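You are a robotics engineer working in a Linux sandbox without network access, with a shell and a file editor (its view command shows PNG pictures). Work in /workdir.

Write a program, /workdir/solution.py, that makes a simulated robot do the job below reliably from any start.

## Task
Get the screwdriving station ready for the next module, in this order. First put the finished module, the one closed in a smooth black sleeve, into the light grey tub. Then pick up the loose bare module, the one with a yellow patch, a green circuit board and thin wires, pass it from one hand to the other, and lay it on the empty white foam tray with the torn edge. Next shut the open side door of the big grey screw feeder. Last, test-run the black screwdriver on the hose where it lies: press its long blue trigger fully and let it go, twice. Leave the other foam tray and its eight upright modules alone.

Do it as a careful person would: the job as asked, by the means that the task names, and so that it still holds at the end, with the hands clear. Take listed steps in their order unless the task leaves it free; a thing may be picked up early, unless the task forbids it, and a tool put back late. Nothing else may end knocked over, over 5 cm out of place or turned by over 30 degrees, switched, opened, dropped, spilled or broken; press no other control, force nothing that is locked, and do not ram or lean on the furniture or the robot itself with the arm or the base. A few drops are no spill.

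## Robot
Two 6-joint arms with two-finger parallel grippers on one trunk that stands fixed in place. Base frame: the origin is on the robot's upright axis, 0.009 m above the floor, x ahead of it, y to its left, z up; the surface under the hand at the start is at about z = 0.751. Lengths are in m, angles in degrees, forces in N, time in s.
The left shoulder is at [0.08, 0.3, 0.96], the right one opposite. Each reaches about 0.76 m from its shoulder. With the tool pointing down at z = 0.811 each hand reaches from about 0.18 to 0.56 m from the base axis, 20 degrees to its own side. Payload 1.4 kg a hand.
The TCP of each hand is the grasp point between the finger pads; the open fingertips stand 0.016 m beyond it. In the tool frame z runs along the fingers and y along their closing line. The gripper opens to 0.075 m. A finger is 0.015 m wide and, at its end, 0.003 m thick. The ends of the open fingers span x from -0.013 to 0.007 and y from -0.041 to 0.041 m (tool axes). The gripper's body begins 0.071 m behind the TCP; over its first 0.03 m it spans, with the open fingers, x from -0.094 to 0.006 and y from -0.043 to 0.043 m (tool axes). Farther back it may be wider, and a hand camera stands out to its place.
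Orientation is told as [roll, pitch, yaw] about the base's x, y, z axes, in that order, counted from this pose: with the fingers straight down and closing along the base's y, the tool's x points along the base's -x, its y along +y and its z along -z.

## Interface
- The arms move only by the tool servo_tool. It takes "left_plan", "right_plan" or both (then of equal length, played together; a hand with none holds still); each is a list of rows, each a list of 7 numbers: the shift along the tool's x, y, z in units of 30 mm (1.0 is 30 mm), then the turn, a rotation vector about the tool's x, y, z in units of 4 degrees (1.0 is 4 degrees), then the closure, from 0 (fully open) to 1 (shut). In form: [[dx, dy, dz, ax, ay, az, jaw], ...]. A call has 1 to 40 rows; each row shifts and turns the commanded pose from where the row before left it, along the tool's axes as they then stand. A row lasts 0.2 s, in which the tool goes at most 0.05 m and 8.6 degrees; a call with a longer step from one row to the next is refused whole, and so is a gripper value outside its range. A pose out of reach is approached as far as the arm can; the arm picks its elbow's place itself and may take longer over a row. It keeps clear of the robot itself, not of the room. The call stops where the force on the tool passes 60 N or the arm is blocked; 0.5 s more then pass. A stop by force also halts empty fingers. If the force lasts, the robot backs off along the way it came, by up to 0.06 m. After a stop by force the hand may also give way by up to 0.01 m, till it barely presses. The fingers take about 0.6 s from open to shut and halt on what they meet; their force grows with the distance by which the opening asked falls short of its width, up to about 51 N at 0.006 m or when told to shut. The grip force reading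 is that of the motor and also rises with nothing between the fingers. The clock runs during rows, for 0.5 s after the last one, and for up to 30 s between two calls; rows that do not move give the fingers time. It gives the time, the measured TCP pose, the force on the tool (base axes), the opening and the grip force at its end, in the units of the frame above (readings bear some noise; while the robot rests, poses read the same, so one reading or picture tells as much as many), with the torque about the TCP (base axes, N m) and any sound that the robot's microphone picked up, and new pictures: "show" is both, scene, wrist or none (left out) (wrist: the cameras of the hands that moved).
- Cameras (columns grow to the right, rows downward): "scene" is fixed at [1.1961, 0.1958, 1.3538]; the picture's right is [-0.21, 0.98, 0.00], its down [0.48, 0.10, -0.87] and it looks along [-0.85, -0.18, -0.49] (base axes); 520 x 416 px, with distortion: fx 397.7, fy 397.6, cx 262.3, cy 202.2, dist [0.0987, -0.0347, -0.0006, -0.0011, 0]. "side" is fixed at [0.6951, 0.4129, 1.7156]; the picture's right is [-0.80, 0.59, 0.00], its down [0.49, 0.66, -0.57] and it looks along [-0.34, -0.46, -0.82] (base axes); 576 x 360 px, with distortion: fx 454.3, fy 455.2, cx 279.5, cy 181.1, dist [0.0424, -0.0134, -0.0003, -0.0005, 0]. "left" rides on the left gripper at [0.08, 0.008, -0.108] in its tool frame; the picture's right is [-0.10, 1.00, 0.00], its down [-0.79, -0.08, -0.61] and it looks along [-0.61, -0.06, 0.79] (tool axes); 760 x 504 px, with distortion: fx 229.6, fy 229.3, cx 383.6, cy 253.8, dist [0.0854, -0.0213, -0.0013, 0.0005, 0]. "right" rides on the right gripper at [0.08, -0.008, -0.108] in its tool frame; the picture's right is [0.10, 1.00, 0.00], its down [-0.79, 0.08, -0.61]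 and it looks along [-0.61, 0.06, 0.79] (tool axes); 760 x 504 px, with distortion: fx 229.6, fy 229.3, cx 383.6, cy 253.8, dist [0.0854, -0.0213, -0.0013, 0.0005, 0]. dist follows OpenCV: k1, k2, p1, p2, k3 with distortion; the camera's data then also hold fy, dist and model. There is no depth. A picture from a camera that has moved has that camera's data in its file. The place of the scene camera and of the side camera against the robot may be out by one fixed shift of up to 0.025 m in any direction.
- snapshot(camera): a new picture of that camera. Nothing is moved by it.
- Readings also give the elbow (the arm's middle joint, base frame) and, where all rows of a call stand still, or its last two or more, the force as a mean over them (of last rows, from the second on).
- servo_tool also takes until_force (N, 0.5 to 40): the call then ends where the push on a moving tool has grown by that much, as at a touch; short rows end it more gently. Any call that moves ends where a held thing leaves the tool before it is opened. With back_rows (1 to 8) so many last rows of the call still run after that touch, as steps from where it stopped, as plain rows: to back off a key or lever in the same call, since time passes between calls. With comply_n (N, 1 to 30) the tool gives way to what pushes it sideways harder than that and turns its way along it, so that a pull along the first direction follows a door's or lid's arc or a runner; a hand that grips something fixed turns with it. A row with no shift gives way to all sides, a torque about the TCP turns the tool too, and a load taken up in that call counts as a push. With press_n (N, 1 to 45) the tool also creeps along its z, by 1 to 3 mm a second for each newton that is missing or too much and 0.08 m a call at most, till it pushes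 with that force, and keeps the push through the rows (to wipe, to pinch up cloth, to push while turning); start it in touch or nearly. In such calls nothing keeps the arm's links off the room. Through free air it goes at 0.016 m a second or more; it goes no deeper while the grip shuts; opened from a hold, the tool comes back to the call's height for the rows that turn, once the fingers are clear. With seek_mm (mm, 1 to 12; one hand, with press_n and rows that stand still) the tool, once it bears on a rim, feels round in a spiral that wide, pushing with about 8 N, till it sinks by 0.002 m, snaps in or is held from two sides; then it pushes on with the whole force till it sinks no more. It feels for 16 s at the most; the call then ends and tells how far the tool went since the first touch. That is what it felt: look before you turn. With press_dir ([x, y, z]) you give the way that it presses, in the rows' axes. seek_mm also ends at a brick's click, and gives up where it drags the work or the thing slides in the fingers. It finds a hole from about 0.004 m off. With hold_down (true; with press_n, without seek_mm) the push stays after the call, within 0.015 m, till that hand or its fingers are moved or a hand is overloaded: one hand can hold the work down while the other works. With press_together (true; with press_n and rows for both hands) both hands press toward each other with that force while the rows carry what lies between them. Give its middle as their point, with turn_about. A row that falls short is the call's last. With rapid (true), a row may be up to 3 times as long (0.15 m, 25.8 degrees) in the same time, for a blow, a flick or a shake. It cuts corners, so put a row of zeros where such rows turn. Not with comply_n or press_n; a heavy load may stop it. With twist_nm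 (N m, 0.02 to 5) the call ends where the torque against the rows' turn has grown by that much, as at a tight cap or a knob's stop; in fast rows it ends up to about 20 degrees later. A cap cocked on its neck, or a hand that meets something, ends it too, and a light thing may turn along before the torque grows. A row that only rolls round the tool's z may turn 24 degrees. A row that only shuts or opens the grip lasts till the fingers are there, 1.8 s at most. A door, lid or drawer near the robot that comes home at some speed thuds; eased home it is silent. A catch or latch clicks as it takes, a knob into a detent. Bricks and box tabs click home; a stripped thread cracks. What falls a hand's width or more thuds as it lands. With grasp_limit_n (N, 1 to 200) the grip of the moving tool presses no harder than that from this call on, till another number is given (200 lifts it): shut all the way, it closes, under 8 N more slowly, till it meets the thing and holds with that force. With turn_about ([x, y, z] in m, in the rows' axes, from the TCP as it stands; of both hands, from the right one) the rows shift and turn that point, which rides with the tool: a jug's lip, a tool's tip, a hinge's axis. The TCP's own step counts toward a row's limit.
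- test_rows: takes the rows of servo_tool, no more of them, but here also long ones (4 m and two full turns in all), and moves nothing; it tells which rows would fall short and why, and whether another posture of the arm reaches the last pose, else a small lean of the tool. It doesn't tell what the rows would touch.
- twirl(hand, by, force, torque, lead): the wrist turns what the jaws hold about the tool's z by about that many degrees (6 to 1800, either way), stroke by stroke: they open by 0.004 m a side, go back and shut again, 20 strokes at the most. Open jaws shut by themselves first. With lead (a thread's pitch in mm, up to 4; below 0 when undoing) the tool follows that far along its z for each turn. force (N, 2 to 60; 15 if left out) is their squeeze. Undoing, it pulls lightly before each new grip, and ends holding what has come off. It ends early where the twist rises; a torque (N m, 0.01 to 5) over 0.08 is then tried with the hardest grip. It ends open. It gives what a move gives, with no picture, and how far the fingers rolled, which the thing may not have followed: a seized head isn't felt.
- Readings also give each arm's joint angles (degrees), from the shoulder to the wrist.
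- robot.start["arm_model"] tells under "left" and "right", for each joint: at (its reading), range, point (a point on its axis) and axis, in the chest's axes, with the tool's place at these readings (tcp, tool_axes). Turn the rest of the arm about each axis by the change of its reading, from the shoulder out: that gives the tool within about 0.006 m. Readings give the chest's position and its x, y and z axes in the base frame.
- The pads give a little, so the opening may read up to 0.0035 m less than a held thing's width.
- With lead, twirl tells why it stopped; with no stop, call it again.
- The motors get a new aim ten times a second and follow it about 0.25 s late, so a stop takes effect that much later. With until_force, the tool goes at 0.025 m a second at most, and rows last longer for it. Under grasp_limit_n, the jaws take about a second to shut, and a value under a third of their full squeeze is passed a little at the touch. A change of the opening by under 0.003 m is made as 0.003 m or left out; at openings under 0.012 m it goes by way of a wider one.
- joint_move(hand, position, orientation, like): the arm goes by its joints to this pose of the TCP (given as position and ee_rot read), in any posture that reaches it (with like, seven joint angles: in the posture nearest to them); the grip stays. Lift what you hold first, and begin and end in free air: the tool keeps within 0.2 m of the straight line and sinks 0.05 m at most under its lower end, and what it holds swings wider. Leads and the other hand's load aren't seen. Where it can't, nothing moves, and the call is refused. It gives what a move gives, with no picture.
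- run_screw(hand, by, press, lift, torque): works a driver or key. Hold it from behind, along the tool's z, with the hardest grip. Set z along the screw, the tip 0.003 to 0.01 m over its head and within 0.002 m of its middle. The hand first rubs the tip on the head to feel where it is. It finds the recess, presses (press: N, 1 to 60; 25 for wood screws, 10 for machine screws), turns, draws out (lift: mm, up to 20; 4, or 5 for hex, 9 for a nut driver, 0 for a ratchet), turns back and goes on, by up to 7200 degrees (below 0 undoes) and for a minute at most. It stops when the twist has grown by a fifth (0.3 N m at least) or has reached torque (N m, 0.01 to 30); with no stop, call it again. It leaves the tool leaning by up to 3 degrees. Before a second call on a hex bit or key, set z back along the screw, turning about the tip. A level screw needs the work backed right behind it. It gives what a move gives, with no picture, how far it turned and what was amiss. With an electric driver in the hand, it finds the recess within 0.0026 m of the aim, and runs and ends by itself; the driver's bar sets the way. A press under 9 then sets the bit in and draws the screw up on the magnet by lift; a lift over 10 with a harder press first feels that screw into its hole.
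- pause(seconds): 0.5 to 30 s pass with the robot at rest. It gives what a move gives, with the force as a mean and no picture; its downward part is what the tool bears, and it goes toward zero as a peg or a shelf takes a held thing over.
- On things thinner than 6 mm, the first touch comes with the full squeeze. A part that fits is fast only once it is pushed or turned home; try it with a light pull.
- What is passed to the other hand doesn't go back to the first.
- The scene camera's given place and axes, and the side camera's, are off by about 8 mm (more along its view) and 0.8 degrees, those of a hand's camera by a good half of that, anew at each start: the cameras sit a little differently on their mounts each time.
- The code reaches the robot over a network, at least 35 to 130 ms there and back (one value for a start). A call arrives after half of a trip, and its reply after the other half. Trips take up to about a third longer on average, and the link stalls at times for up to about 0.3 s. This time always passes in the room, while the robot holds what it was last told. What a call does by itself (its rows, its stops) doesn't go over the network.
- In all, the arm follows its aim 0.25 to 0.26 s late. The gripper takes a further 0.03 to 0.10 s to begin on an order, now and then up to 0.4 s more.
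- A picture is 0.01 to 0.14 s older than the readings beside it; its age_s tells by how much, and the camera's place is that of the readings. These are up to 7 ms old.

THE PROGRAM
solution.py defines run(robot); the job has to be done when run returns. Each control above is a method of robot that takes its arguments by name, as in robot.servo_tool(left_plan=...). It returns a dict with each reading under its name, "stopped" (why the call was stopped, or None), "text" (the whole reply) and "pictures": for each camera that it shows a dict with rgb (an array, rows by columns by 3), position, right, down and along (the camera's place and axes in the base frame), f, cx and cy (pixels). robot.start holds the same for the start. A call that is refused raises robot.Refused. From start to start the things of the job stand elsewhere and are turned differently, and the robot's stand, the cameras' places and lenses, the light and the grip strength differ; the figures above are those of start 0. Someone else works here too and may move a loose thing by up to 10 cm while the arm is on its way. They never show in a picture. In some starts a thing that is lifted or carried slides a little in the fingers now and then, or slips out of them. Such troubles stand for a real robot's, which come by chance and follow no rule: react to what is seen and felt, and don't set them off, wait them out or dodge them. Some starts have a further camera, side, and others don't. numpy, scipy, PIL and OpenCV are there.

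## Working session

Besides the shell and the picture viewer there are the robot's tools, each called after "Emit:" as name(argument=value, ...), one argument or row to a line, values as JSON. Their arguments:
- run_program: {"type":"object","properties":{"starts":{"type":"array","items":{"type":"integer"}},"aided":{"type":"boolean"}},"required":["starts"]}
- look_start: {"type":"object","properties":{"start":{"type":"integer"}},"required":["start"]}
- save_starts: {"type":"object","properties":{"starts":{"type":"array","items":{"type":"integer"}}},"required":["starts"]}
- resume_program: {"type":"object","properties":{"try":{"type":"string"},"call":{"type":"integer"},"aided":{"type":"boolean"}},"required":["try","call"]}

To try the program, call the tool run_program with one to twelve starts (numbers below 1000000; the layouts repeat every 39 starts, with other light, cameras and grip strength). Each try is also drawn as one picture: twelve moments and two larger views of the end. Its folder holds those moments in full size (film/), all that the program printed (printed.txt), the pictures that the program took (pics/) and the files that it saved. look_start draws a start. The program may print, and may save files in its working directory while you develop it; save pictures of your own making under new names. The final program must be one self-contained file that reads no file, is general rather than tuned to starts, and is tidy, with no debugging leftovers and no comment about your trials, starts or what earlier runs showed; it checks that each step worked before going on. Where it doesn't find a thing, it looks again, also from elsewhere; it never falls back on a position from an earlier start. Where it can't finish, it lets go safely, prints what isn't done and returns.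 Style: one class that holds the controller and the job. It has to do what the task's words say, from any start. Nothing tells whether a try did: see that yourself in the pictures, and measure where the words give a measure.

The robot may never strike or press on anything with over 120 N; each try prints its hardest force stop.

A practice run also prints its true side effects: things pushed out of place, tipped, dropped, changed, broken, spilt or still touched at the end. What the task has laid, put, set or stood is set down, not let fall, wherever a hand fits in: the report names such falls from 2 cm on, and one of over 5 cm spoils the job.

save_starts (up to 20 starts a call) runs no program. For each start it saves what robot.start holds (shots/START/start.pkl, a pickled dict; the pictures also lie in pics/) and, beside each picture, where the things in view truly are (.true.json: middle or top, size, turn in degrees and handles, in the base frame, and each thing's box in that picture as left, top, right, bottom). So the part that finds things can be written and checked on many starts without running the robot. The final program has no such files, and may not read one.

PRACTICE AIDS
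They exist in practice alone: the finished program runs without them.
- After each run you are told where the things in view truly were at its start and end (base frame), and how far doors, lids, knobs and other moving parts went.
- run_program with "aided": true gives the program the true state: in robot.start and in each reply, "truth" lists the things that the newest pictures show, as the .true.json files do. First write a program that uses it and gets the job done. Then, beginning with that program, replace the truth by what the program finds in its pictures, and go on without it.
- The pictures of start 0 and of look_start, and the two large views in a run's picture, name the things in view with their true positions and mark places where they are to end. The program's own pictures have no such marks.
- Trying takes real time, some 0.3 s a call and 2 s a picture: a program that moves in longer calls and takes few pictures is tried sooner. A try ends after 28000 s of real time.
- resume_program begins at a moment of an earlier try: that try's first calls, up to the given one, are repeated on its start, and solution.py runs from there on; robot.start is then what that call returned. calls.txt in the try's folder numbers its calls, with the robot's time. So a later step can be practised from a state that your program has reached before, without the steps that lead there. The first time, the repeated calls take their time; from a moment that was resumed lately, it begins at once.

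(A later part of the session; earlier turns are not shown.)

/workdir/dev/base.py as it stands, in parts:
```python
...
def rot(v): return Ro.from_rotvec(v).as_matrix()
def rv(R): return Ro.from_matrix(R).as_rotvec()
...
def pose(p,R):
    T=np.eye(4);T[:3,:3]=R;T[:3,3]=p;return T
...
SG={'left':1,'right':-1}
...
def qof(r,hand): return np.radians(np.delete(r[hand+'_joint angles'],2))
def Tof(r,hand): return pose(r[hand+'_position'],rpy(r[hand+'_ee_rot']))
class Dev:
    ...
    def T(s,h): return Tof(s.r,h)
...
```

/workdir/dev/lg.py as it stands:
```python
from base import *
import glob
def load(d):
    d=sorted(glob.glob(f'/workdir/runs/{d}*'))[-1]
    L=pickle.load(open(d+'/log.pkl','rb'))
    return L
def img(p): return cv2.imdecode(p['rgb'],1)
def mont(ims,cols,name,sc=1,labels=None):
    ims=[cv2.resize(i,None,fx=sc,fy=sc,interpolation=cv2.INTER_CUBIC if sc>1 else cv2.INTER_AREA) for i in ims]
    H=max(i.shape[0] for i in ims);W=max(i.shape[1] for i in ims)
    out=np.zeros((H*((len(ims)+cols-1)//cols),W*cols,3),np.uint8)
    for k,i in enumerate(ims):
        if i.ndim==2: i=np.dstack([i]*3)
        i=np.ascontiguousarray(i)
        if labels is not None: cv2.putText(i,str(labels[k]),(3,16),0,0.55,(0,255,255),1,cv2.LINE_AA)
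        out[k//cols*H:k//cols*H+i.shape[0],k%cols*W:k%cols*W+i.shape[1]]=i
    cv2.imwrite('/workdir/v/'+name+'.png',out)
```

Emit:
run_program(
  starts=[0,20,10,8],
  aided=true,
)

```text
start 0: the program ran to its end; ended at 170 s after 74 calls; force stops 0; side effects: none; picture: runs/004_start0/film.png
truly, at the start (base frame, m): sleeved module middle [0.335, -0.041, 0.759], turned -65.0 degrees; pass tub middle [0.429, 0.191, 0.769], turned -103.0 degrees; electronics module middle [0.298, 0.088, 0.759], turned 80.0 degrees; torn foam tray middle [0.722, 0.014, 0.758], turned 85.0 degrees; separator door middle [0.6, -0.159, 0.965], turned to 40.0 degrees (shut 0.0, open 110.0); screwdriver trigger middle [0.41, -0.209, 0.793], turned to -0.0 degrees (shut 0.0, open 3.0); screwdriver direction switch middle [0.358, -0.241, 0.79], slid to -0.004 (shut -0.004, open 0.004); screwdriver hose bundle middle [0.455, -0.317, 0.758]; clear screw tube middle [0.472, -0.21, 0.813]; auto-feed screwdriver middle [0.455, -0.162, 0.772], turned -145.0 degrees; tape strip middle [0.535, 0.16, 0.751], turned -95.0 degrees; round sticker middle [0.586, 0.221, 0.751], turned -25.0 degrees; feeder power switch middle [0.543, -0.335, 1.065], turned to 24.0 degrees (shut -24.0, open 24.0); vibration dial middle [0.574, -0.267, 1.059], turned to 0.0 degrees (shut -110.0, open 110.0); counter reset button middle [0.612, -0.327, 1.052], slid to -0.0 (shut 0.0, open 0.002); screw feeder middle [0.676, -0.32, 0.901], turned -178.0 degrees
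truly, at the end (base frame, m): sleeved module middle [0.335, -0.041, 0.759], turned -65.0 degrees; pass tub middle [0.429, 0.191, 0.769], turned -103.0 degrees; electronics module middle [0.298, 0.088, 0.759], turned 80.0 degrees; torn foam tray middle [0.722, 0.014, 0.758], turned 85.0 degrees; separator door middle [0.6, -0.159, 0.965], turned to 40.0 degrees (shut 0.0, open 110.0); screwdriver trigger middle [0.41, -0.209, 0.793], turned to -0.0 degrees (shut 0.0, open 3.0); screwdriver direction switch middle [0.358, -0.241, 0.79], slid to -0.004 (shut -0.004, open 0.004); clear screw tube middle [0.472, -0.21, 0.813]; feeder power switch middle [0.543, -0.335, 1.065], turned to 24.0 degrees (shut -24.0, open 24.0); screwdriver hose bundle middle [0.455, -0.317, 0.758]; auto-feed screwdriver middle [0.455, -0.162, 0.772], turned -145.0 degrees; vibration dial middle [0.574, -0.267, 1.059], turned to 0.0 degrees (shut -110.0, open 110.0); counter reset button middle [0.612, -0.327, 1.052], slid to -0.0 (shut 0.0, open 0.002); tape strip middle [0.535, 0.16, 0.751], turned -95.0 degrees; screw feeder middle [0.676, -0.32, 0.901], turned -178.0 degrees; round sticker middle [0.586, 0.221, 0.751], turned -25.0 degrees
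truly, parts that move: separator door turns from 0 (shut) to 110 (open) degrees: 40 at the start, 40 to 40 on the way, 40 at the end; screwdriver trigger turns from 0 (shut) to 3 (open) degrees: -0 at the start, -0 to -0 on the way, -0 at the end; screwdriver direction switch slides from -4 (shut) to 4 (open) mm: -4 at the start, -4 to -4 on the way, -4 at the end; feeder power switch turns from -24 (shut) to 24 (open) degrees: 24 at the start, 24 to 24 on the way, 24 at the end; vibration dial turns from -110 (shut) to 110 (open) degrees: 0 at the start, 0 to 0 on the way, 0 at the end; counter reset button slides from 0 (shut) to 2 (open) mm: -0 at the start, -0 to -0 on the way, -0 at the end; manual feed button slides from 0 (shut) to 2 (open) mm: -0 at the start, -0 to -0 on the way, -0 at the end; change bit button slides from 0 (shut) to 2 (open) mm: -0 at the start, -0 to -0 on the way, -0 at the end
 1.5 -3.5] [-0.4  0.8  0.7] F [2.5, 3.0, -0.3] w 0.075 0.1 None
look right t 123.3 pos [ 0.2985 -0.0504  0.9247] err [ 0.3 -1.9  2. ] [ 0.2 -0.3 -0.5] F [-1.4, -2.6, -1.1] w 0.075 0.1 None
look right t 124.7 pos [ 0.297  -0.0837  0.9524] err [-2.5  0.2  2.4] [ 0.7 -0.1 -0.2] F [-3.2, -3.3, -1.3] w 0.075 0.1 None
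look right t 126.5 pos [ 0.344  -0.1045  0.9076] err [ 0.9 -0.5  0.1] [-0.8 -0.1  0.3] F [2.9, 3.5, 0.9] w 0.075 0.1 None
look right t 129.1 pos [0.3858 0.0224 0.9712] err [-1.9 -2.7  0.8] [0.1 0.6 0.4] F [-3.7, -7.9, -2.5] w 0.075 0.0 None
look right t 132.1 pos [ 0.3181 -0.066   0.9075] err [1.9 2.3 3.8] [ 0.6 -1.  -0. ] F [-0.7, 0.7, 0.2] w 0.075 0.0 None
look right t 133.7 pos [ 0.4012 -0.0113  0.8958] err [-1.1 -0.9  2.9] [-0.3 -0.3 -0.1] F [2.0, 0.4, 0.6] w 0.075 0.0 None
look right t 135.9 pos [0.4575 0.0252 0.908 ] err [ 1.3 -1.9  4.5] [ 0.6 -0.3  0.3] F [-5.9, -5.5, -2.4] w 0.075 0.0 None
look right t 138.7 pos [0.4232 0.069  0.8638] err [-0.6 -2.7 -6.5] [-0.6  0.8  0.1] F [0.7, 0.6, -0.5] w 0.075 0.2 None
look right t 142.1 pos [0.4127 0.0215 0.8613] err [-1.1 -0.4 -5.4] [-0.8  0.5 -0.5] F [3.0, 3.9, -0.3] w 0.075 0.1 None
look right t 145.5 pos [0.408  0.0515 0.9032] err [ 0.2 -1.6  3.4] [ 0.5 -0.2  0.2] F [-9.2, -9.6, -2.5] w 0.075 0.1 None
look right t 149.1 pos [ 0.3577 -0.0384  0.8954] err [-1.2 -0.4 -3.6] [-0.8  0.3 -0.4] F [4.2, 3.8, 0.1] w 0.075 0.0 None
look right t 151.9 pos [ 0.3411 -0.0463  0.898 ] err [-0.8 -0.6 -3.7] [-0.4  0.7  0.1] F [3.9, 4.5, -0.3] w 0.075 0.0 None
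look right t 154.1 pos [ 0.3496 -0.0776  0.9372] err [-1.8 -1.4  1.7] [-0.1 -0.5  0.4] F [-4.5, -2.9, -2.0] w 0.075 0.0 None
look right t 156.9 pos [ 0.3108 -0.1087  0.9297] err [ 1.4 -1.6 -1.6] [-0.6  0.  -0.5] F [3.4, 1.8, 1.0] w 0.075 0.1 None
look right t 158.6 pos [0.3582 0.0086 0.8699] err [-1.2 -1.1  1.7] [ 0.4 -0.2  0.5] F [-6.2, -8.1, -2.0] w 0.075 0.1 None
look right t 160.2 pos [0.3767 0.0002 0.9538] err [-0.  -1.  -5.1] [-0.3  0.8 -0.2] F [4.1, 6.2, 2.4] w 0.075 0.1 None
look right t 163.2 pos [ 0.314  -0.0076  0.9152] err [ 3.  -0.1  4.6] [ 0.4 -1.  -0.5] F [0.7, 0.4, 1.1] w 0.075 0.0 None
look right t 165.4 pos [ 0.4103 -0.0173  0.9711] err [-2.8 -1.8  3.5] [-0.1 -0.3  0.5] F [0.3, 0.2, 1.1] w 0.075 0.0 None
look right t 166.8 pos [0.3615 0.0341 1.0229] err [ 1.4 -2.6 -0.3] [ 0.2 -1.1  0.1] F [-7.6, -6.6, -6.4] w 0.075 0.2 None
look right t 169.8 pos [ 0.299  -0.3009  0.9802] err [-1.  -0.9  0.2] [0.3 0.6 0.7] F [4.8, 0.7, -0.2] w 0.075 0.0 None

start 20: the program ran to its end; ended at 183 s after 74 calls; force stops 0; side effects: none; picture: runs/004_start20/film.png
truly, at the start (base frame, m): sleeved module middle [0.415, -0.139, 0.772], turned -64.0 degrees; pass tub middle [0.506, 0.115, 0.78], turned 101.0 degrees; electronics module middle [0.297, 0.008, 0.772], turned 117.0 degrees; torn foam tray middle [0.697, -0.099, 0.77], turned -98.0 degrees; separator door middle [0.685, -0.252, 0.977], turned to 45.0 degrees (shut 0.0, open 110.0); screwdriver trigger middle [0.492, -0.308, 0.806], turned to -0.0 degrees (shut 0.0, open 3.0); screwdriver direction switch middle [0.44, -0.341, 0.803], slid to -0.004 (shut -0.004, open 0.004); auto-feed screwdriver middle [0.537, -0.26, 0.785], turned -144.0 degrees; clear screw tube middle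 [0.554, -0.308, 0.826]; screwdriver hose bundle middle [0.556, -0.432, 0.771]; vibration dial middle [0.657, -0.364, 1.072], turned to 0.0 degrees (shut -110.0, open 110.0); feeder power switch middle [0.626, -0.433, 1.078], turned to 24.0 degrees (shut -24.0, open 24.0); round sticker middle [0.665, 0.123, 0.764], turned -24.0 degrees; tape strip middle [0.614, 0.062, 0.764], turned -95.0 degrees; screw feeder middle [0.758, -0.418, 0.913], turned -178.0 degrees; counter reset button middle [0.694, -0.425, 1.065], slid to -0.0 (shut 0.0, open 0.002)
truly, at the end (base frame, m): sleeved module middle [0.415, -0.139, 0.772], turned -64.0 degrees; pass tub middle [0.506, 0.115, 0.78], turned 101.0 degrees; electronics module middle [0.297, 0.008, 0.772], turned 117.0 degrees; torn foam tray middle [0.697, -0.099, 0.77], turned -98.0 degrees; separator door middle [0.685, -0.252, 0.977], turned to 45.0 degrees (shut 0.0, open 110.0); screwdriver trigger middle [0.492, -0.308, 0.806], turned to -0.0 degrees (shut 0.0, open 3.0); screwdriver direction switch middle [0.44, -0.341, 0.803], slid to -0.004 (shut -0.004, open 0.004); auto-feed screwdriver middle [0.537, -0.26, 0.785], turned -144.0 degrees; clear screw tube middle [0.554, -0.308, 0.826]; screwdriver hose bundle middle [0.556, -0.432, 0.771]; feeder power switch middle [0.626, -0.433, 1.078], turned to 24.0 degrees (shut -24.0, open 24.0); vibration dial middle [0.657, -0.364, 1.072], turned to 0.0 degrees (shut -110.0, open 110.0); counter reset button middle [0.694, -0.425, 1.065], slid to -0.0 (shut 0.0, open 0.002); tape strip middle [0.614, 0.062, 0.764], turned -95.0 degrees
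truly, parts that move: separator door turns from 0 (shut) to 110 (open) degrees: 45 at the start, 45 to 45 on the way, 45 at the end; screwdriver trigger turns from 0 (shut) to 3 (open) degrees: -0 at the start, -0 to -0 on the way, -0 at the end; screwdriver direction switch slides from -4 (shut) to 4 (open) mm: -4 at the start, -4 to -4 on the way, -4 at the end; vibration dial turns from -110 (shut) to 110 (open) degrees: 0 at the start, 0 to 0 on the way, 0 at the end; feeder power switch turns from -24 (shut) to 24 (open) degrees: 24 at the start, 24 to 24 on the way, 24 at the end; counter reset button slides from 0 (shut) to 2 (open) mm: -0 at the start, -0 to -0 on the way, -0 at the end; manual feed button slides from 0 (shut) to 2 (open) mm: -0 at the start, -0 to -0 on the way, -0 at the end; change bit button slides from 0 (shut) to 2 (open) mm: -0 at the start, -0 to -0 on the way, -0 at the end
-0.1 -0.1] F [-5.2, -0.4, -2.3] w 0.075 0.1 None
look right t 128.1 pos [ 0.4184 -0.0126  0.9683] err [-2.3 -1.1  1. ] [-0.5 -0.7 -0.1] F [-5.8, -3.3, -1.7] w 0.075 0.0 None
look right t 130.8 pos [ 0.3507 -0.2049  0.976 ] err [ 0.9  3.8 -0.9] [0.2 0.5 0.1] F [2.2, 1.7, 1.6] w 0.075 0.1 None
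look right t 134.0 pos [ 0.4195 -0.0105  0.9138] err [-1.9 -1.2  2. ] [-0.4 -0.1  0.2] F [-6.5, -1.8, -1.2] w 0.075 0.1 None
look right t 136.5 pos [ 0.3871 -0.027   0.9894] err [ 0.3  0.5 -3.4] [-0.3  0.6  0.2] F [2.7, 1.6, 1.3] w 0.075 0.0 None
look right t 138.7 pos [ 0.3755 -0.0539  0.8845] err [1.4 1.  4.3] [ 0.8 -0.1 -0.1] F [1.1, 0.9, 1.0] w 0.075 0.0 None
look right t 140.5 pos [ 0.4305 -0.1752  0.9982] err [-0.8  0.2 -7.1] [-0.8  0.4 -0.3] F [-0.8, -0.9, -2.1] w 0.075 0.1 None
look right t 142.2 pos [ 0.3194 -0.1383  0.9965] err [-0.2 -0.3 -0.9] [ 0.1  0.7 -0.2] F [2.4, 3.0, 1.6] w 0.075 0.1 None
look right t 144.6 pos [ 0.3749 -0.0397  0.8859] err [-2.7 -0.7  1.6] [-0.2 -0.3 -0.2] F [-3.9, -1.6, -1.6] w 0.075 0.0 None
look right t 149.8 pos [ 0.3413 -0.1569  0.8964] err [ 1.1  2.3 -1.4] [0.4 0.2 0.7] F [2.0, 1.0, 0.1] w 0.075 0.1 None
look right t 154.5 pos [ 0.375  -0.0893  0.9643] err [ 0.1 -1.9  1.4] [-0.  -0.3 -0.6] F [-3.7, -4.2, -2.4] w 0.075 0.1 None
look right t 156.3 pos [ 0.274  -0.1566  0.8909] err [ 0.2 -0.9 -0.8] [-0.2  0.1  0.3] F [3.6, 2.3, 0.5] w 0.075 0.0 None
look right t 158.6 pos [ 0.395  -0.1066  0.9878] err [-2.7  0.2 -1.7] [-0.6 -0.4  0.5] F [-5.3, -0.8, -2.1] w 0.075 0.2 None
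look right t 160.6 pos [ 0.3523 -0.1564  0.9473] err [-1.1 -1.   2.4] [ 0.2 -0.1  0.3] F [-4.0, -2.1, -1.7] w 0.075 0.0 None
look right t 163.9 pos [ 0.5314 -0.045   0.9877] err [-1.8 -1.7  1.4] [0.2 0.4 0.2] F [-5.2, -4.9, -1.5] w 0.075 0.0 None
look right t 166.7 pos [ 0.3825 -0.142   0.8926] err [-0.5  0.7 -2.8] [-0.3  0.5 -0.4] F [2.5, 1.7, 0.6] w 0.075 0.1 None
look right t 168.5 pos [0.2822 0.0057 0.9516] err [-4.  -1.6  1.2] [0.3 0.1 0.3] F [-6.3, -7.7, -2.6] w 0.075 0.2 None
look right t 172.2 pos [ 0.4315 -0.2161  0.9656] err [ 0.1  3.5 -2.5] [-0.   0.5  0.4] F [6.8, 2.8, 2.5] w 0.075 0.0 None
look right t 177.8 pos [0.3085 0.0305 0.9759] err [ 0.8 -4.5  0.6] [-0.5 -0.1 -0.4] F [-4.3, -7.1, -4.0] w 0.075 0.1 None
look right t 180.0 pos [ 0.3878 -0.0917  0.883 ] err [ 0.1  2.4 -3. ] [-0.4  0.6  0.6] F [1.8, 2.9, 0.0] w 0.075 0.0 None
look right t 183.1 pos [ 0.2984 -0.3001  0.9769] err [-1.6 -0.1 -3.1] [-0.2  0.8  0.7] F [-1.9, 0.4, -1.1] w 0.075 0.1 None

start 10: the program ran to its end; ended at 177 s after 74 calls; force stops 0; side effects: none; picture: runs/004_start10/film.png
truly, at the start (base frame, m): sleeved module middle [0.53, -0.074, 0.762], turned -14.0 degrees; pass tub middle [0.438, 0.268, 0.772], turned -52.0 degrees; electronics module middle [0.463, -0.024, 0.763], turned 64.0 degrees; torn foam tray middle [0.733, 0.276, 0.761], turned 63.0 degrees; separator door middle [0.79, 0.056, 0.968], turned to 40.0 degrees (shut 0.0, open 110.0); screwdriver trigger middle [0.708, -0.123, 0.796], turned to -0.0 degrees (shut 0.0, open 3.0); round sticker middle [0.487, 0.285, 0.754], turned 26.0 degrees; tape strip middle [0.501, 0.208, 0.754], turned -45.0 degrees; screwdriver direction switch middle [0.7, -0.184, 0.794], slid to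 -0.004 (shut -0.004, open 0.004); reject tub middle [0.31, 0.664, 0.772], turned -40.0 degrees; auto-feed screwdriver middle [0.7, -0.058, 0.776], turned -94.0 degrees; clear screw tube middle [0.747, -0.076, 0.817]
truly, at the end (base frame, m): sleeved module middle [0.53, -0.074, 0.762], turned -14.0 degrees; pass tub middle [0.438, 0.268, 0.772], turned -52.0 degrees; electronics module middle [0.463, -0.024, 0.763], turned 64.0 degrees; torn foam tray middle [0.733, 0.276, 0.761], turned 63.0 degrees; separator door middle [0.79, 0.056, 0.968], turned to 40.0 degrees (shut 0.0, open 110.0); screwdriver trigger middle [0.708, -0.123, 0.796], turned to -0.0 degrees (shut 0.0, open 3.0); round sticker middle [0.487, 0.285, 0.754], turned 26.0 degrees; tape strip middle [0.501, 0.208, 0.754], turned -45.0 degrees; reject tub middle [0.31, 0.664, 0.772], turned -40.0 degrees; module holder middle [0.073, 0.589, 0.768], turned -41.0 degrees
truly, parts that move: separator door turns from 0 (shut) to 110 (open) degrees: 40 at the start, 40 to 40 on the way, 40 at the end; screwdriver trigger turns from 0 (shut) to 3 (open) degrees: -0 at the start, -0 to -0 on the way, -0 at the end; screwdriver direction switch slides from -4 (shut) to 4 (open) mm: -4 at the start, -4 to -4 on the way, -4 at the end; vibration dial turns from -110 (shut) to 110 (open) degrees: 0 at the start, 0 to 0 on the way, 0 at the end; manual feed button slides from 0 (shut) to 2 (open) mm: -0 at the start, -0 to -0 on the way, -0 at the end; change bit button slides from 0 (shut) to 2 (open) mm: -0 at the start, -0 to -0 on the way, -0 at the end; counter reset button slides from 0 (shut) to 2 (open) mm: -0 at the start, -0 to -0 on the way, -0 at the end; feeder power switch turns from -24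 (shut) to 24 (open) degrees: 24 at the start, 24 to 24 on the way, 24 at the end
5, 0.4] w 0.0748 0.1 None
look right t 131.8 pos [ 0.3945 -0.0307  0.9708] err [-5.2  0.  -8.3] [-0.8  1.3  0.1] F [-0.1, 0.3, -0.2] w 0.0748 0.0 None
look right t 133.2 pos [ 0.319  -0.0712  0.9439] err [ 0.7 -1.5 -2.4] [-0.4  0.3 -0.5] F [2.1, 0.8, -0.3] w 0.0748 0.0 None
look right t 135.4 pos [ 0.4133 -0.1751  0.9133] err [-1.5 -0.4  4. ] [-0.2 -0.4  0.5] F [0.3, -0.1, 2.2] w 0.0748 0.0 None
look right t 137.9 pos [ 0.5984 -0.2591  0.9829] err [1.1 1.7 4.2] [ 0.1 -0.7 -0.1] F [-1.4, -0.3, 0.2] w 0.0748 0.1 None
look right t 139.8 pos [ 0.5439 -0.0986  0.8839] err [-2.   2.2 -6.8] [-0.1  0.8  0.3] F [1.7, 0.9, 1.4] w 0.0748 0.0 None
look right t 142.0 pos [ 0.3337 -0.2285  0.9036] err [ 1.7  0.5 -0.5] [-0.2 -0.1  0.5] F [3.9, 1.3, 0.2] w 0.0748 0.0 None
look right t 143.9 pos [ 0.4214 -0.2483  0.917 ] err [-0.6  0.  -2.1] [-0.3  0.7  0.4] F [2.1, 0.7, 0.0] w 0.0748 0.1 None
look right t 148.3 pos [ 0.5723 -0.2666  0.9652] err [-0.9 -0.7  1.5] [-0.3 -0.2  0. ] F [-11.4, 1.2, -3.5] w 0.0748 0.0 None
look right t 150.6 pos [ 0.3486 -0.1398  0.9447] err [ 2.  -0.  -0.7] [-0.1  0.7  0.4] F [2.1, 1.4, 0.5] w 0.0748 0.0 None
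look right t 153.1 pos [ 0.4198 -0.2244  0.8927] err [-2.9 -1.6  0.5] [-0.5 -0.   0.5] F [-5.2, 0.6, -0.5] w 0.0748 0.2 None
look right t 155.1 pos [ 0.4899 -0.2291  1.0199] err [-1.2 -1.2  2. ] [ 0.3 -0.1  0.2] F [-2.2, -1.9, -0.1] w 0.0748 0.1 None
look right t 157.6 pos [ 0.3188 -0.0964  0.9124] err [ 2.3 -3.1 -2.1] [-0.4  0.4 -0.3] F [2.5, 1.4, 0.7] w 0.0748 0.0 None
look right t 159.7 pos [ 0.4195 -0.2557  0.9996] err [-1.8 -0.9 -0.8] [-0.2 -0.1 -0.1] F [-4.2, -0.1, -1.9] w 0.0748 0.0 None
look right t 161.9 pos [ 0.4192 -0.0144  0.9673] err [-1.5 -2.9 -0. ] [-0.4 -0.1  0.1] F [-6.2, -3.1, -1.8] w 0.0748 0.0 None
look right t 164.6 pos [ 0.3507 -0.206   0.9737] err [ 0.9  2.7 -3.2] [ 0.3  0.4 -0.2] F [3.3, 2.6, 0.7] w 0.0748 0.0 None
look right t 167.8 pos [ 0.4194 -0.0097  0.9144] err [-2.  -0.4  2.6] [-0.2 -0.4  0.4] F [3.2, 0.1, 0.5] w 0.0748 0.1 None
look right t 170.3 pos [ 0.3884 -0.0279  0.9902] err [ 1.6 -0.4 -2.6] [-0.1  0.5  0.4] F [4.8, 2.0, 1.7] w 0.0748 0.0 None
look right t 172.6 pos [ 0.3751 -0.0546  0.885 ] err [1.  0.3 4.8] [ 0.7  0.2 -0.2] F [0.1, 0.2, 1.5] w 0.0748 0.1 None
look right t 174.4 pos [ 0.4306 -0.1776  0.997 ] err [-0.7 -2.2 -8.3] [-0.3  0.6 -0.5] F [-0.5, -0.1, -2.4] w 0.0748 0.0 None
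look right t 176.7 pos [ 0.3015 -0.299   0.9808] err [1.5 1.  0.8] [-0.1  0.1  0.4] F [2.9, 1.4, 1.7] w 0.0748 0.1 None

start 8: the program ran to its end; ended at 174 s after 74 calls; force stops 0; side effects: none; picture: runs/004_start8/film.png
truly, at the start (base frame, m): sleeved module middle [0.347, -0.113, 0.775], turned -58.0 degrees; pass tub middle [0.381, 0.233, 0.783], turned 33.0 degrees; electronics module middle [0.448, 0.013, 0.775], turned -167.0 degrees; torn foam tray middle [0.684, 0.06, 0.773], turned 73.0 degrees; separator door middle [0.627, -0.195, 0.98], turned to 43.7 degrees (shut 0.0, open 110.0); screwdriver trigger middle [0.443, -0.272, 0.809], turned to -0.0 degrees (shut 0.0, open 3.0); screwdriver direction switch middle [0.395, -0.31, 0.806], slid to -0.004 (shut -0.004, open 0.004); auto-feed screwdriver middle [0.482, -0.219, 0.788], turned -138.0 degrees; clear screw tube middle [0.504, -0.265, 0.829]; round sticker middle [0.565, 0.176, 0.767], turned -18.0 degrees; tape strip middle [0.521, 0.11, 0.767], turned -88.0 degrees; screwdriver hose bundle middle [0.53, -0.381, 0.774]; feeder power switch middle [0.59, -0.381, 1.081], turned to 24.0 degrees (shut -24.0, open 24.0); vibration dial middle [0.613, -0.309, 1.075], turned to 0.0 degrees (shut -110.0, open 110.0); screw feeder middle [0.72, -0.35, 0.916], turned -171.0 degrees; counter reset button middle [0.657, -0.365, 1.068], slid to -0.0 (shut 0.0, open 0.002)
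truly, at the end (base frame, m): sleeved module middle [0.347, -0.113, 0.775], turned -58.0 degrees; pass tub middle [0.381, 0.233, 0.783], turned 33.0 degrees; electronics module middle [0.448, 0.013, 0.775], turned -167.0 degrees; torn foam tray middle [0.684, 0.06, 0.773], turned 73.0 degrees; separator door middle [0.627, -0.195, 0.98], turned to 43.7 degrees (shut 0.0, open 110.0); screwdriver trigger middle [0.443, -0.272, 0.809], turned to -0.0 degrees (shut 0.0, open 3.0); screwdriver direction switch middle [0.395, -0.31, 0.806], slid to -0.004 (shut -0.004, open 0.004); clear screw tube middle [0.504, -0.265, 0.829]; auto-feed screwdriver middle [0.482, -0.219, 0.788], turned -138.0 degrees; feeder power switch middle [0.59, -0.381, 1.081], turned to 24.0 degrees (shut -24.0, open 24.0); screwdriver hose bundle middle [0.53, -0.381, 0.774]; vibration dial middle [0.613, -0.309, 1.075], turned to 0.0 degrees (shut -110.0, open 110.0); tape strip middle [0.521, 0.11, 0.767], turned -88.0 degrees; round sticker middle [0.565, 0.176, 0.767], turned -18.0 degrees; counter reset button middle [0.657, -0.365, 1.068], slid to -0.0 (shut 0.0, open 0.002); screw feeder middle [0.72, -0.35, 0.916], turned -171.0 degrees
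truly, parts that move: separator door turns from 0 (shut) to 110 (open) degrees: 43.7 at the start, 43.7 to 43.7 on the way, 43.7 at the end; screwdriver trigger turns from 0 (shut) to 3 (open) degrees: -0 at the start, -0 to -0 on the way, -0 at the end; screwdriver direction switch slides from -4 (shut) to 4 (open) mm: -4 at the start, -4 to -4 on the way, -4 at the end; feeder power switch turns from -24 (shut) to 24 (open) degrees: 24 at the start, 24 to 24 on the way, 24 at the end; vibration dial turns from -110 (shut) to 110 (open) degrees: 0 at the start, 0 to 0 on the way, 0 at the end; counter reset button slides from 0 (shut) to 2 (open) mm: -0 at the start, -0 to -0 on the way, -0 at the end; manual feed button slides from 0 (shut) to 2 (open) mm: -0 at the start, -0 to -0 on the way, -0 at the end; change bit button slides from 0 (shut) to 2 (open) mm: -0 at the start, -0 to -0 on the way, -0 at the end
3] w 0.0749 0.0 None
look right t 121.0 pos [ 0.3218 -0.1363  0.999 ] err [2.2 1.7 1.6] [ 0.6 -0.4 -0.3] F [0.6, -0.6, -0.2] w 0.0749 0.0 None
look right t 123.4 pos [ 0.3735 -0.0428  0.8855] err [-4.1 -3.8  1.2] [-0.2 -0.  -0.2] F [-4.5, -0.8, -0.3] w 0.0749 0.0 None
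look right t 128.6 pos [ 0.3414 -0.1578  0.8978] err [1.2 1.4 0. ] [ 0.4 -0.3  0.4] F [3.5, 1.4, 0.4] w 0.0749 0.0 None
look right t 131.8 pos [0.2867 0.0055 0.9518] err [ 0.5 -1.8  1.4] [ 0.1 -0.5 -0.7] F [-3.2, -4.5, -1.7] w 0.0749 0.1 None
look right t 135.0 pos [0.3096 0.0335 0.9711] err [ 1.9 -1.5 -4.2] [-0.9  0.3 -0.5] F [1.1, -0.4, 0.5] w 0.0749 0.1 None
look right t 137.2 pos [ 0.3871 -0.093   0.883 ] err [-0.6  1.1 -3. ] [-0.2  0.5  0.8] F [2.6, 3.2, -0.6] w 0.0749 0.1 None
look right t 139.2 pos [ 0.3228 -0.0782  0.9187] err [-1.6 -1.7 -6.9] [-0.5  0.3 -0. ] F [-1.4, 0.4, -2.3] w 0.0749 0.2 None
look right t 141.4 pos [ 0.3895 -0.2773  0.9517] err [-0.3 -1.2 -0.2] [-0.5  0.3 -0.4] F [1.9, -0.7, 0.4] w 0.0749 0.1 None
look right t 146.8 pos [ 0.3251 -0.2504  0.9259] err [-1.9 -1.  -0.8] [ 0.2 -0.3  0.4] F [-2.3, -0.2, -1.2] w 0.0749 0.1 None
look right t 148.6 pos [ 0.3474 -0.0917  0.9125] err [-2.6 -3.9  0.2] [-0.2 -0.2  0.2] F [-0.9, -0.3, -0.2] w 0.0749 0.1 None
look right t 153.3 pos [ 0.297  -0.0532  0.9214] err [-1.2 -4.7 -1.3] [-0.2  0.  -0.5] F [-1.4, -2.8, -1.2] w 0.0749 0.0 None
look right t 154.7 pos [ 0.299  -0.0858  0.9514] err [-0.5 -1.9  1.4] [ 0.1 -0.5 -0.1] F [-2.6, -2.6, -0.5] w 0.0749 0.1 None
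look right t 157.7 pos [ 0.5201 -0.0206  0.9393] err [-2.6 -1.8  4.5] [-0.2 -0.3  0.3] F [-3.3, -1.3, -0.5] w 0.0749 0.0 None
look right t 159.6 pos [0.3882 0.0242 0.9669] err [ 0.5 -0.9 -3.5] [-0.4  0.6  0.3] F [3.2, 4.3, 1.5] w 0.0749 0.1 None
look right t 162.6 pos [0.4495 0.0072 0.8962] err [ 0.3 -1.1  3.9] [ 0.4 -0.7 -0.3] F [-5.7, -2.9, -0.8] w 0.0749 0.0 None
look right t 165.0 pos [ 0.382  -0.1244  0.8851] err [ 0.5 -0.  -4.3] [ 0.5  0.3 -0.5] F [4.2, 2.8, -1.1] w 0.0749 0.0 None
look right t 167.2 pos [ 0.3169 -0.071   0.8992] err [ 0.7 -2.7 -4.5] [-0.5  0.4  0.4] F [1.4, 3.0, -0.1] w 0.0749 0.0 None
look right t 168.8 pos [ 0.4024 -0.0119  0.8944] err [ 0.1 -1.5  1.5] [ 0.  -0.3 -0.2] F [-0.2, 0.2, 0.5] w 0.0749 0.1 None
look right t 170.3 pos [ 0.466  -0.0506  0.9734] err [ 0.4 -1.6  1.4] [ 0.7 -0.3  0.3] F [-4.7, -4.5, -2.7] w 0.0749 0.0 None
look right t 173.5 pos [ 0.3024 -0.3021  0.9795] err [ 2.4 -2.1 -0.5] [-0.2 -0.2  0.3] F [2.9, 1.1, 1.1] w 0.0749 0.0 None
```

```bash
cd /workdir/dev; cat >> lg.py <<'E'
def camT(p): return pose(p['position'],Ro.from_matrix(np.array([p['right'],p['down'],p['along']]).T).as_matrix())
def Kof(p): return np.array([[p['f'],0,p['cx']],[0,p['fy'],p['cy']],[0,0,1.]])
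def projc(p,Xc):
    z=np.maximum(Xc[...,2],1e-4);x=Xc[...,0]/z;y=Xc[...,1]/z;r2=np.minimum(x*x+y*y,4.2);k1,k2,p1,p2,_=p['dist']
    g=1+k1*r2+k2*r2*r2
    return np.stack([p['f']*(x*g+2*p1*x*y+p2*(r2+2*x*x))+p['cx'],p['fy']*(y*g+p1*(r2+2*y*y)+2*p2*x*y)+p['cy']],-1)
def proj(p,T,X): return projc(p,(np.asarray(X)-T[:3,3])@T[:3,:3])
def rays(p,uv):
    n=cv2.undistortPointsIter(np.asarray(uv,float).reshape(-1,1,2),Kof(p),np.array(p['dist'],float),None,None,(3,40,1e-7))[:,0]
    r=np.c_[n,np.ones(len(n))];return r/np.linalg.norm(r,axis=1)[:,None]
def views(L):
    V=[]
    for i,(t,r,c) in enumerate(L):
        for h in SG:
            if h in (r.get('pictures') or {}): V.append(dict(i=i,tag=t,h=h,p=r['pictures'][h],q=qof(r,h),T=Tof(r,h),C=camT(r['pictures'][h]),r=r,cmd=c[h]))
    return V
E
python3 -c "
from lg import *
ims=[]
for run in ['004_start0','004_start20']:
  L=load(run);V=views(L);z=L[0][1]['truth'][0]['foot_top_z'][0]
  gx,gy=np.meshgrid(np.arange(.15,.85,.0015),np.arange(.4,-.35,-.0015))
  for v in [V[k] for k in (6,7,8,45)]:
    uv=proj(v['p'],v['C'],np.dstack([gx,gy,gx*0+z])).astype(np.float32)
    w=cv2.remap(cv2.GaussianBlur(img(v['p']).astype(np.float32),(0,0),.8),uv[...,0],uv[...,1],1)
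    g=np.log(w[...,1]+8);g=cv2.GaussianBlur(g,(0,0),1.2)-cv2.GaussianBlur(g,(0,0),6)
    ims.append(np.clip(128+g*2500,0,255).astype(np.uint8))
mont(ims,4,'a')
L=load('004_start0');V=views(L)
mont([(255*(img(v['p'])/255.)**.6).astype(np.uint8)[190:,160:620] for v in V if v['tag']=='jaw'],3,'b',1.4)
"
```

```text
(no output)
```

View /workdir/v/a.png

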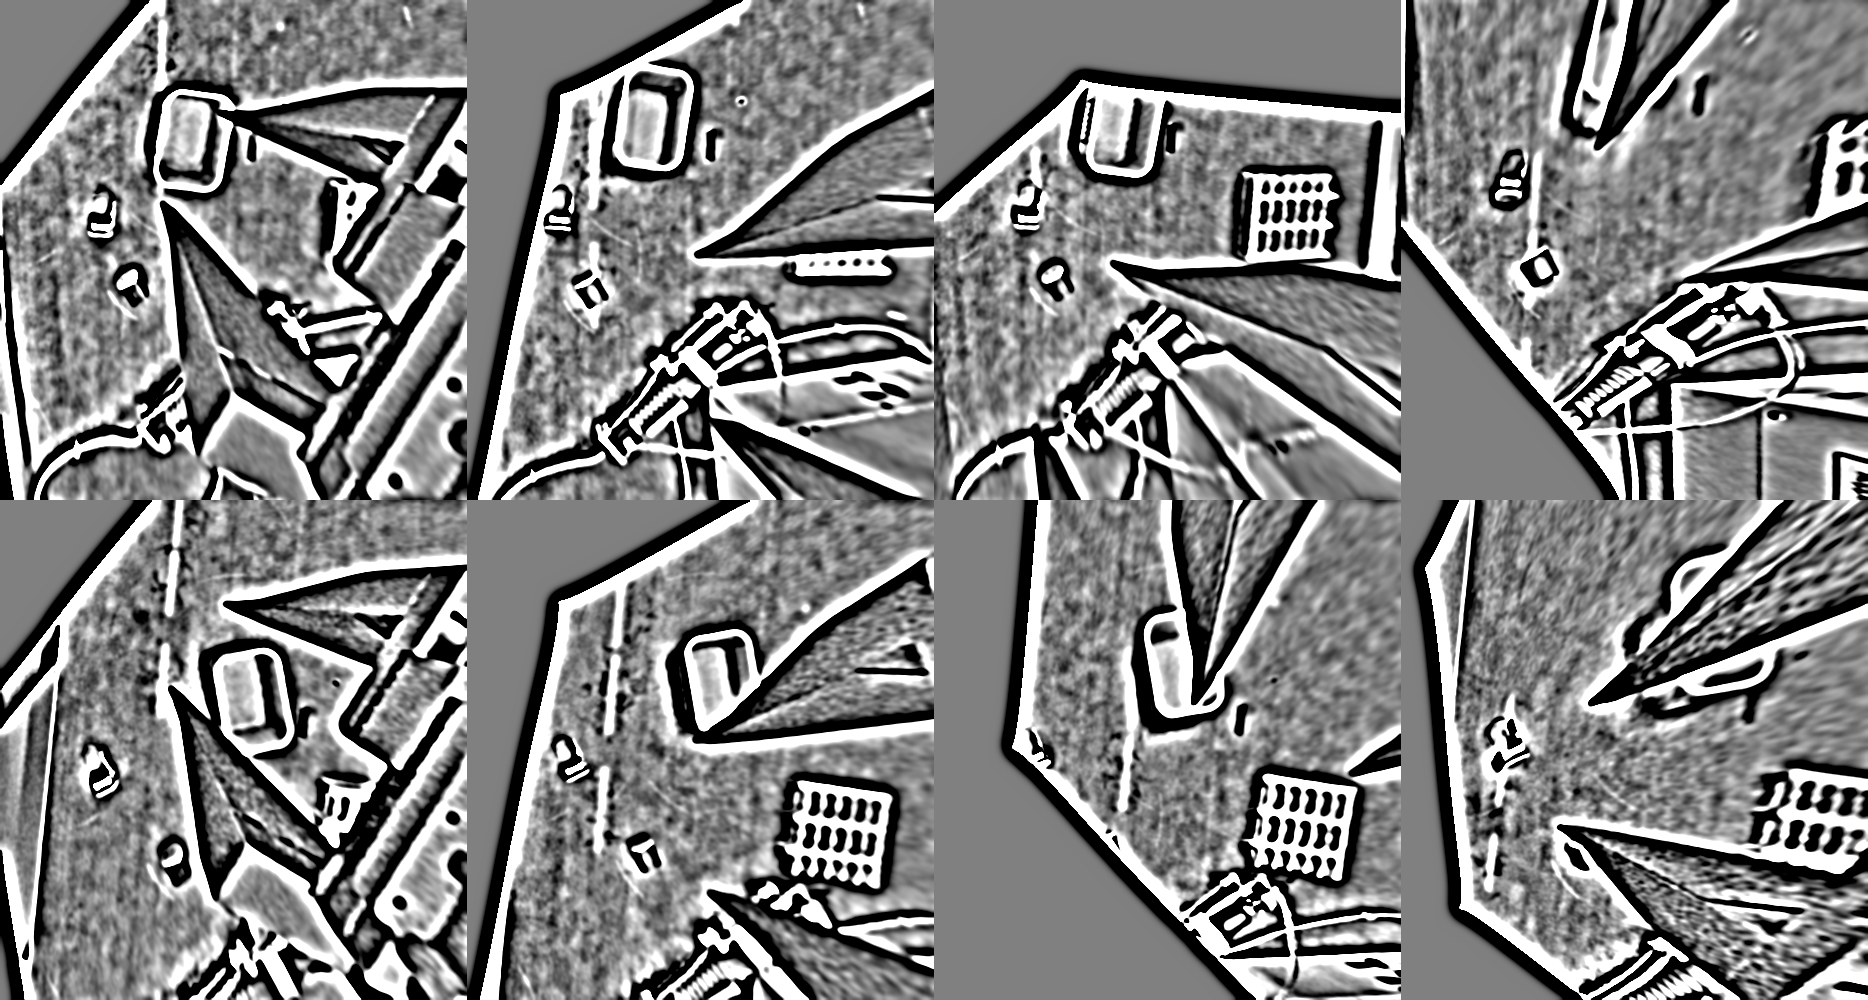

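View /workdir/v/b.png

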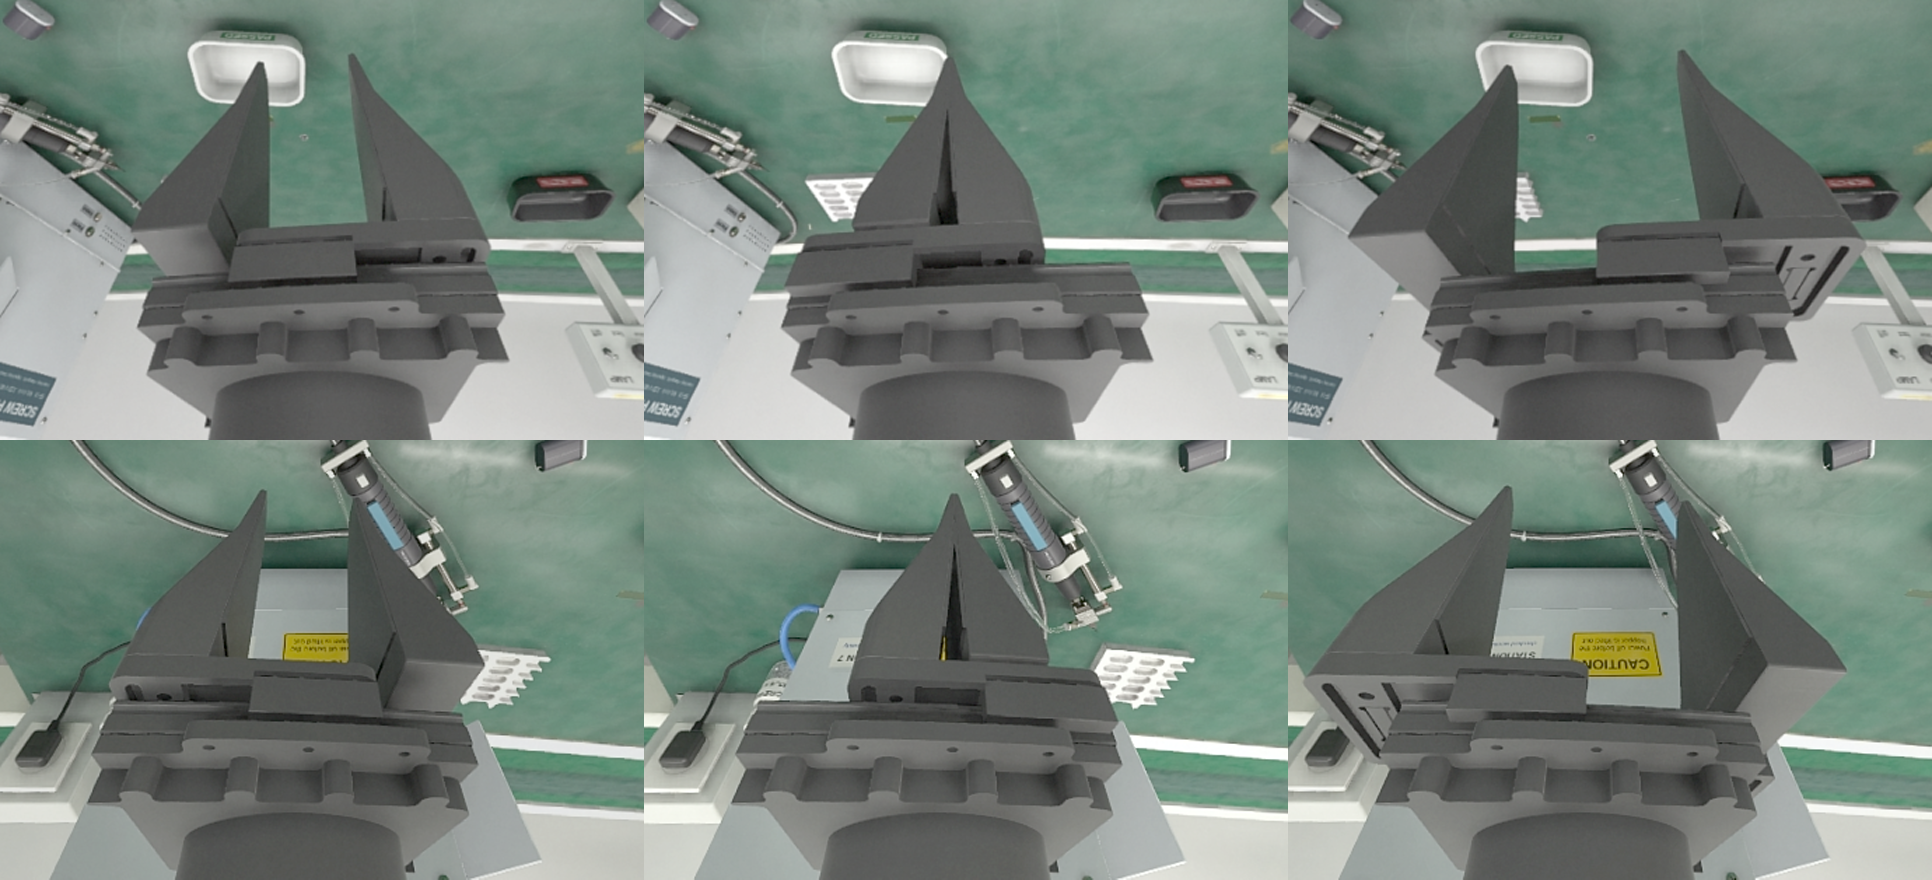

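```bash
cd /workdir/dev; cat > slam0.py <<'E'
from lg import *
import sys
RES=.002
GX,GY=np.meshgrid(np.arange(.1,.9,RES),np.arange(-.6,.7,RES))
def gmask(h):
    m=np.full((504,760),255,np.uint8)
    P=np.array([[318,225],[335,240],[335,375],[380,340],[440,340],[428,220],[450,215],[545,295],[590,360],[540,430],[535,455],[480,510],[295,510],[190,365],[225,305]])
    if h=='right': P[:,0]=766-P[:,0]
    cv2.fillPoly(m,[P],0);return cv2.erode(m,np.ones((15,15),np.uint8))
def mblur(a,m,s): return cv2.GaussianBlur(a*m,(0,0),s)/(cv2.GaussianBlur(m,(0,0),s)+1e-4)
def prep(v,k=0.0):
    im=img(v['p']).astype(np.float32);b=cv2.GaussianBlur(im,(0,0),1.5)
    m=((b[...,1]>1.17*b[...,2])&(b[...,1]>b[...,0]*.97)&(b[...,1]>25)&(gmask(v['h'])>0)).astype(np.uint8)
    v['m']=cv2.erode(m,np.ones((7,7),np.uint8)).astype(np.float32)
    v['g']=np.log(np.maximum(cv2.GaussianBlur(im[...,1]+.3*im[...,0]-k*im[...,2],(0,0),.8),5))
def rect(v,z):
    X=np.dstack([GX,GY,GX*0+z]);Xc=(X-v['E'][:3,3])@v['E'][:3,:3]
    uv=projc(v['p'],Xc).astype(np.float32)
    m=(cv2.remap(v['m'],uv,None,1)>.99)&(Xc[...,2]>.02)&(np.linalg.norm(Xc,axis=2)<2.6*(v['E'][2,3]-z))
    m=m.astype(np.float32);g=cv2.remap(v['g'],uv,None,1)
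    g=mblur(g,m,1)-mblur(g,m,4)
    g=g/np.sqrt(mblur(g*g,m,4)+.008**2)
    return g*m,m
def match(A,B,rad,P=16,step=16,thr=.4):
    (a,ma),(b,mb)=A,B
    cov=cv2.blur(ma*mb,(2*P,2*P));out=[]
    for y in range(P+rad,a.shape[0]-P-rad,step):
        for x in range(P+rad,a.shape[1]-P-rad,step):
            if cov[y,x]<.8: continue
            s=cv2.matchTemplate(b[y-P-rad:y+P+rad+1,x-P-rad:x+P+rad+1],a[y-P:y+P+1,x-P:x+P+1],cv2.TM_CCORR_NORMED)
            _,mx,_,(u,w)=cv2.minMaxLoc(s)
            if mx<thr or not(0<u<2*rad and 0<w<2*rad): continue
            du=.5*(s[w,u-1]-s[w,u+1])/(s[w,u-1]+s[w,u+1]-2*mx);dw=.5*(s[w-1,u]-s[w+1,u])/(s[w-1,u]+s[w+1,u]-2*mx)
            out.append([x,y,x+u+du-rad,y+w+dw-rad,mx])
    return np.array(out).reshape(-1,5)
def toray(v,xy,z):
    X=np.c_[GX[0,0]+xy[:,0]*RES,GY[0,0]+xy[:,1]*RES,np.full(len(xy),z)]
    return (X-v['E'][:3,3])@v['E'][:3,:3]
def hit(E,r,z):
    d=r@E[:3,:3].T;d=d*((z-E[2,3])/d[:,2])[:,None]
    Pm=np.zeros((len(d),2,3));Pm[:,0,0]=Pm[:,1,1]=1;Pm[:,:,2]=-d[:,:2]/d[:,2:]
    J=np.concatenate([Pm,np.cross(d[:,None,:],Pm)],2)
    return E[:2,3]+d[:,:2],J
def ba(V,M,z,sig):
    n=len(V)
    for it in range(12):
        H=np.zeros((6*n,6*n));g=np.zeros(6*n);al=[]
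        for i,j,ri,rj in M:
            a,Ja=hit(V[i]['E'],ri,z);b,Jb=hit(V[j]['E'],rj,z);e=a-b;en=np.linalg.norm(e,axis=1);al.append(en)
            s=max(sig*.7**it,.0007);w=1/(1+(en/s)**2)/.002**2
            J=np.concatenate([Ja,-Jb],2);ix=np.r_[6*i:6*i+6,6*j:6*j+6]
            H[np.ix_(ix,ix)]+=np.einsum('nki,n,nkj->ij',J,w,J);g[ix]+=np.einsum('nki,n,nk->i',J,w,e)
        for i,v in enumerate(V):
            e=np.r_[v['E'][:3,3]-v['C'][:3,3],rv(v['E'][:3,:3]@v['C'][:3,:3].T)];w=1/np.r_[[.01]*3,[.07]*3]**2
            H[6*i:6*i+6,6*i:6*i+6]+=np.diag(w);g[6*i:6*i+6]+=w*e
        d=-np.linalg.solve(H,g).reshape(n,6)
        for v,x in zip(V,d): v['E']=pose(v['E'][:3,3]+x[:3],rot(x[3:])@v['E'][:3,:3])
    al=np.concatenate(al);print(len(M),len(al),np.percentile(al,[50,75,90])*1000)
if __name__=='__main__':
    run=sys.argv[1]
    L=load(run);V=[v for v in views(L) if v['tag']!='jaw'];z=L[0][1]['truth'][0]['foot_top_z'][0]
    for v in V: prep(v);v['E']=v['C'].copy()
    for rad,sig in [(14,.01),(10,.004),(4,.002)]:
        Rr=[rect(v,z) for v in V];M=[];cnt=np.zeros(len(V))
        ms=np.array([r[1][::8,::8].ravel() for r in Rr]);ov=ms@ms.T
        prs=set()
        for i in range(len(V)):
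            for h in SG:
                for j in [j for j in np.argsort(-ov[i]/np.sqrt(np.diag(ov)+1)) if j!=i and V[j]['h']==h][:6]: prs.add((min(i,j),max(i,j)))
        for i,j in prs:
            m=match(Rr[i],Rr[j],rad)
            if len(m)<10: continue
            Hh,inl=cv2.findHomography(m[:,:2],m[:,2:4],cv2.RANSAC,1.)
            if Hh is None or inl.sum()<10: continue
            m=m[inl[:,0]>0];M.append((i,j,toray(V[i],m[:,:2],z),toray(V[j],m[:,2:4],z)));cnt[[i,j]]+=len(m)
        ba(V,M,z,sig)
    print(cnt.astype(int))
    pickle.dump([{k:v[k] for k in v if k not in('m','g')}|{'n':c} for v,c in zip(V,cnt)],open(f'{run}.pkl','wb'))
E
export OMP_NUM_THREADS=1; time (python3 slam0.py 004_start0 & python3 slam0.py 004_start20; wait); (python3 slam0.py 004_start10 & python3 slam0.py 004_start8; wait)
```

```text
308 10673 [0.6585 1.0767 1.6054]
513 23570 [0.5408 0.902  1.3751]
507 22968 [0.5225 0.873  1.3554]
[ 458  454  506  850  913  791  572 1170  714 1480  724  371  592 1398  637  716  700  409  584  285  306  694  598  273 1422 1152  818  725  519  756  786  469  585  398  824 1275 1015  263  570
 1356  390  265  837  818  322  850  970  262  363  781  225  732  325  390  670  602  161 1196  288  171  986  495  427 1210  636  552 1059  825]
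394 13587 [0.781  1.2281 1.7584]
545 22325 [0.7428 1.1857 1.6973]
547 22475 [0.7407 1.1889 1.7212]
[ 623  233  459  791  936 1104  427  599  950  827 1428  741  475  533 1355  884  841  611  407  374  116  308  764  553  345 1136  692 1215  703  824  564 1052  708  472  787  830 1221  955  429
  427 1037  378 1180  574  314  348  284  774 1180  603  501 1431  341 1099  700   94  238  383  214 1070  651  197  305  511  298  682  224  640]
413 12727 [0.8059 1.3191 1.9   ]
538 23608 [0.6833 1.1334 1.6543]
537 23399 [0.6736 1.1233 1.6622]
[ 502  321  428  801 1182  475  775  656  999  661 1274  829  732  734 1491  769  730  681  553  404  372  219  718  606  298 1535  708 1264  777  744  802  747  692  722  876 1017 1187  294 1109
  451  824  686  776  620  691  476 1385  300  758  387  331  626  848  360  717  340  270  462  458  502  682  735  399  349  362  350 1087  882]
307 12705 [0.6617 1.0671 1.5354]
560 25290 [0.6093 1.0006 1.4917]
557 24897 [0.5895 0.9783 1.476 ]
[ 765  291  371  501  658 1335  678  540 1084  513  640  670  370  946  889  728  543  654  475  544  555  309  656  661  230  783 1099  942  776  731  734 1235 1548  668 1041  761  249  435 1170
  530  483  603 1169  292  402  857 1427  653 1739 1492  682  837  533  563  341  510  502  664  616  501  403 1012  475  529 1681  632 1041  847]
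real	0m36.750s
user	1m6.628s
sys	0m2.366s
```

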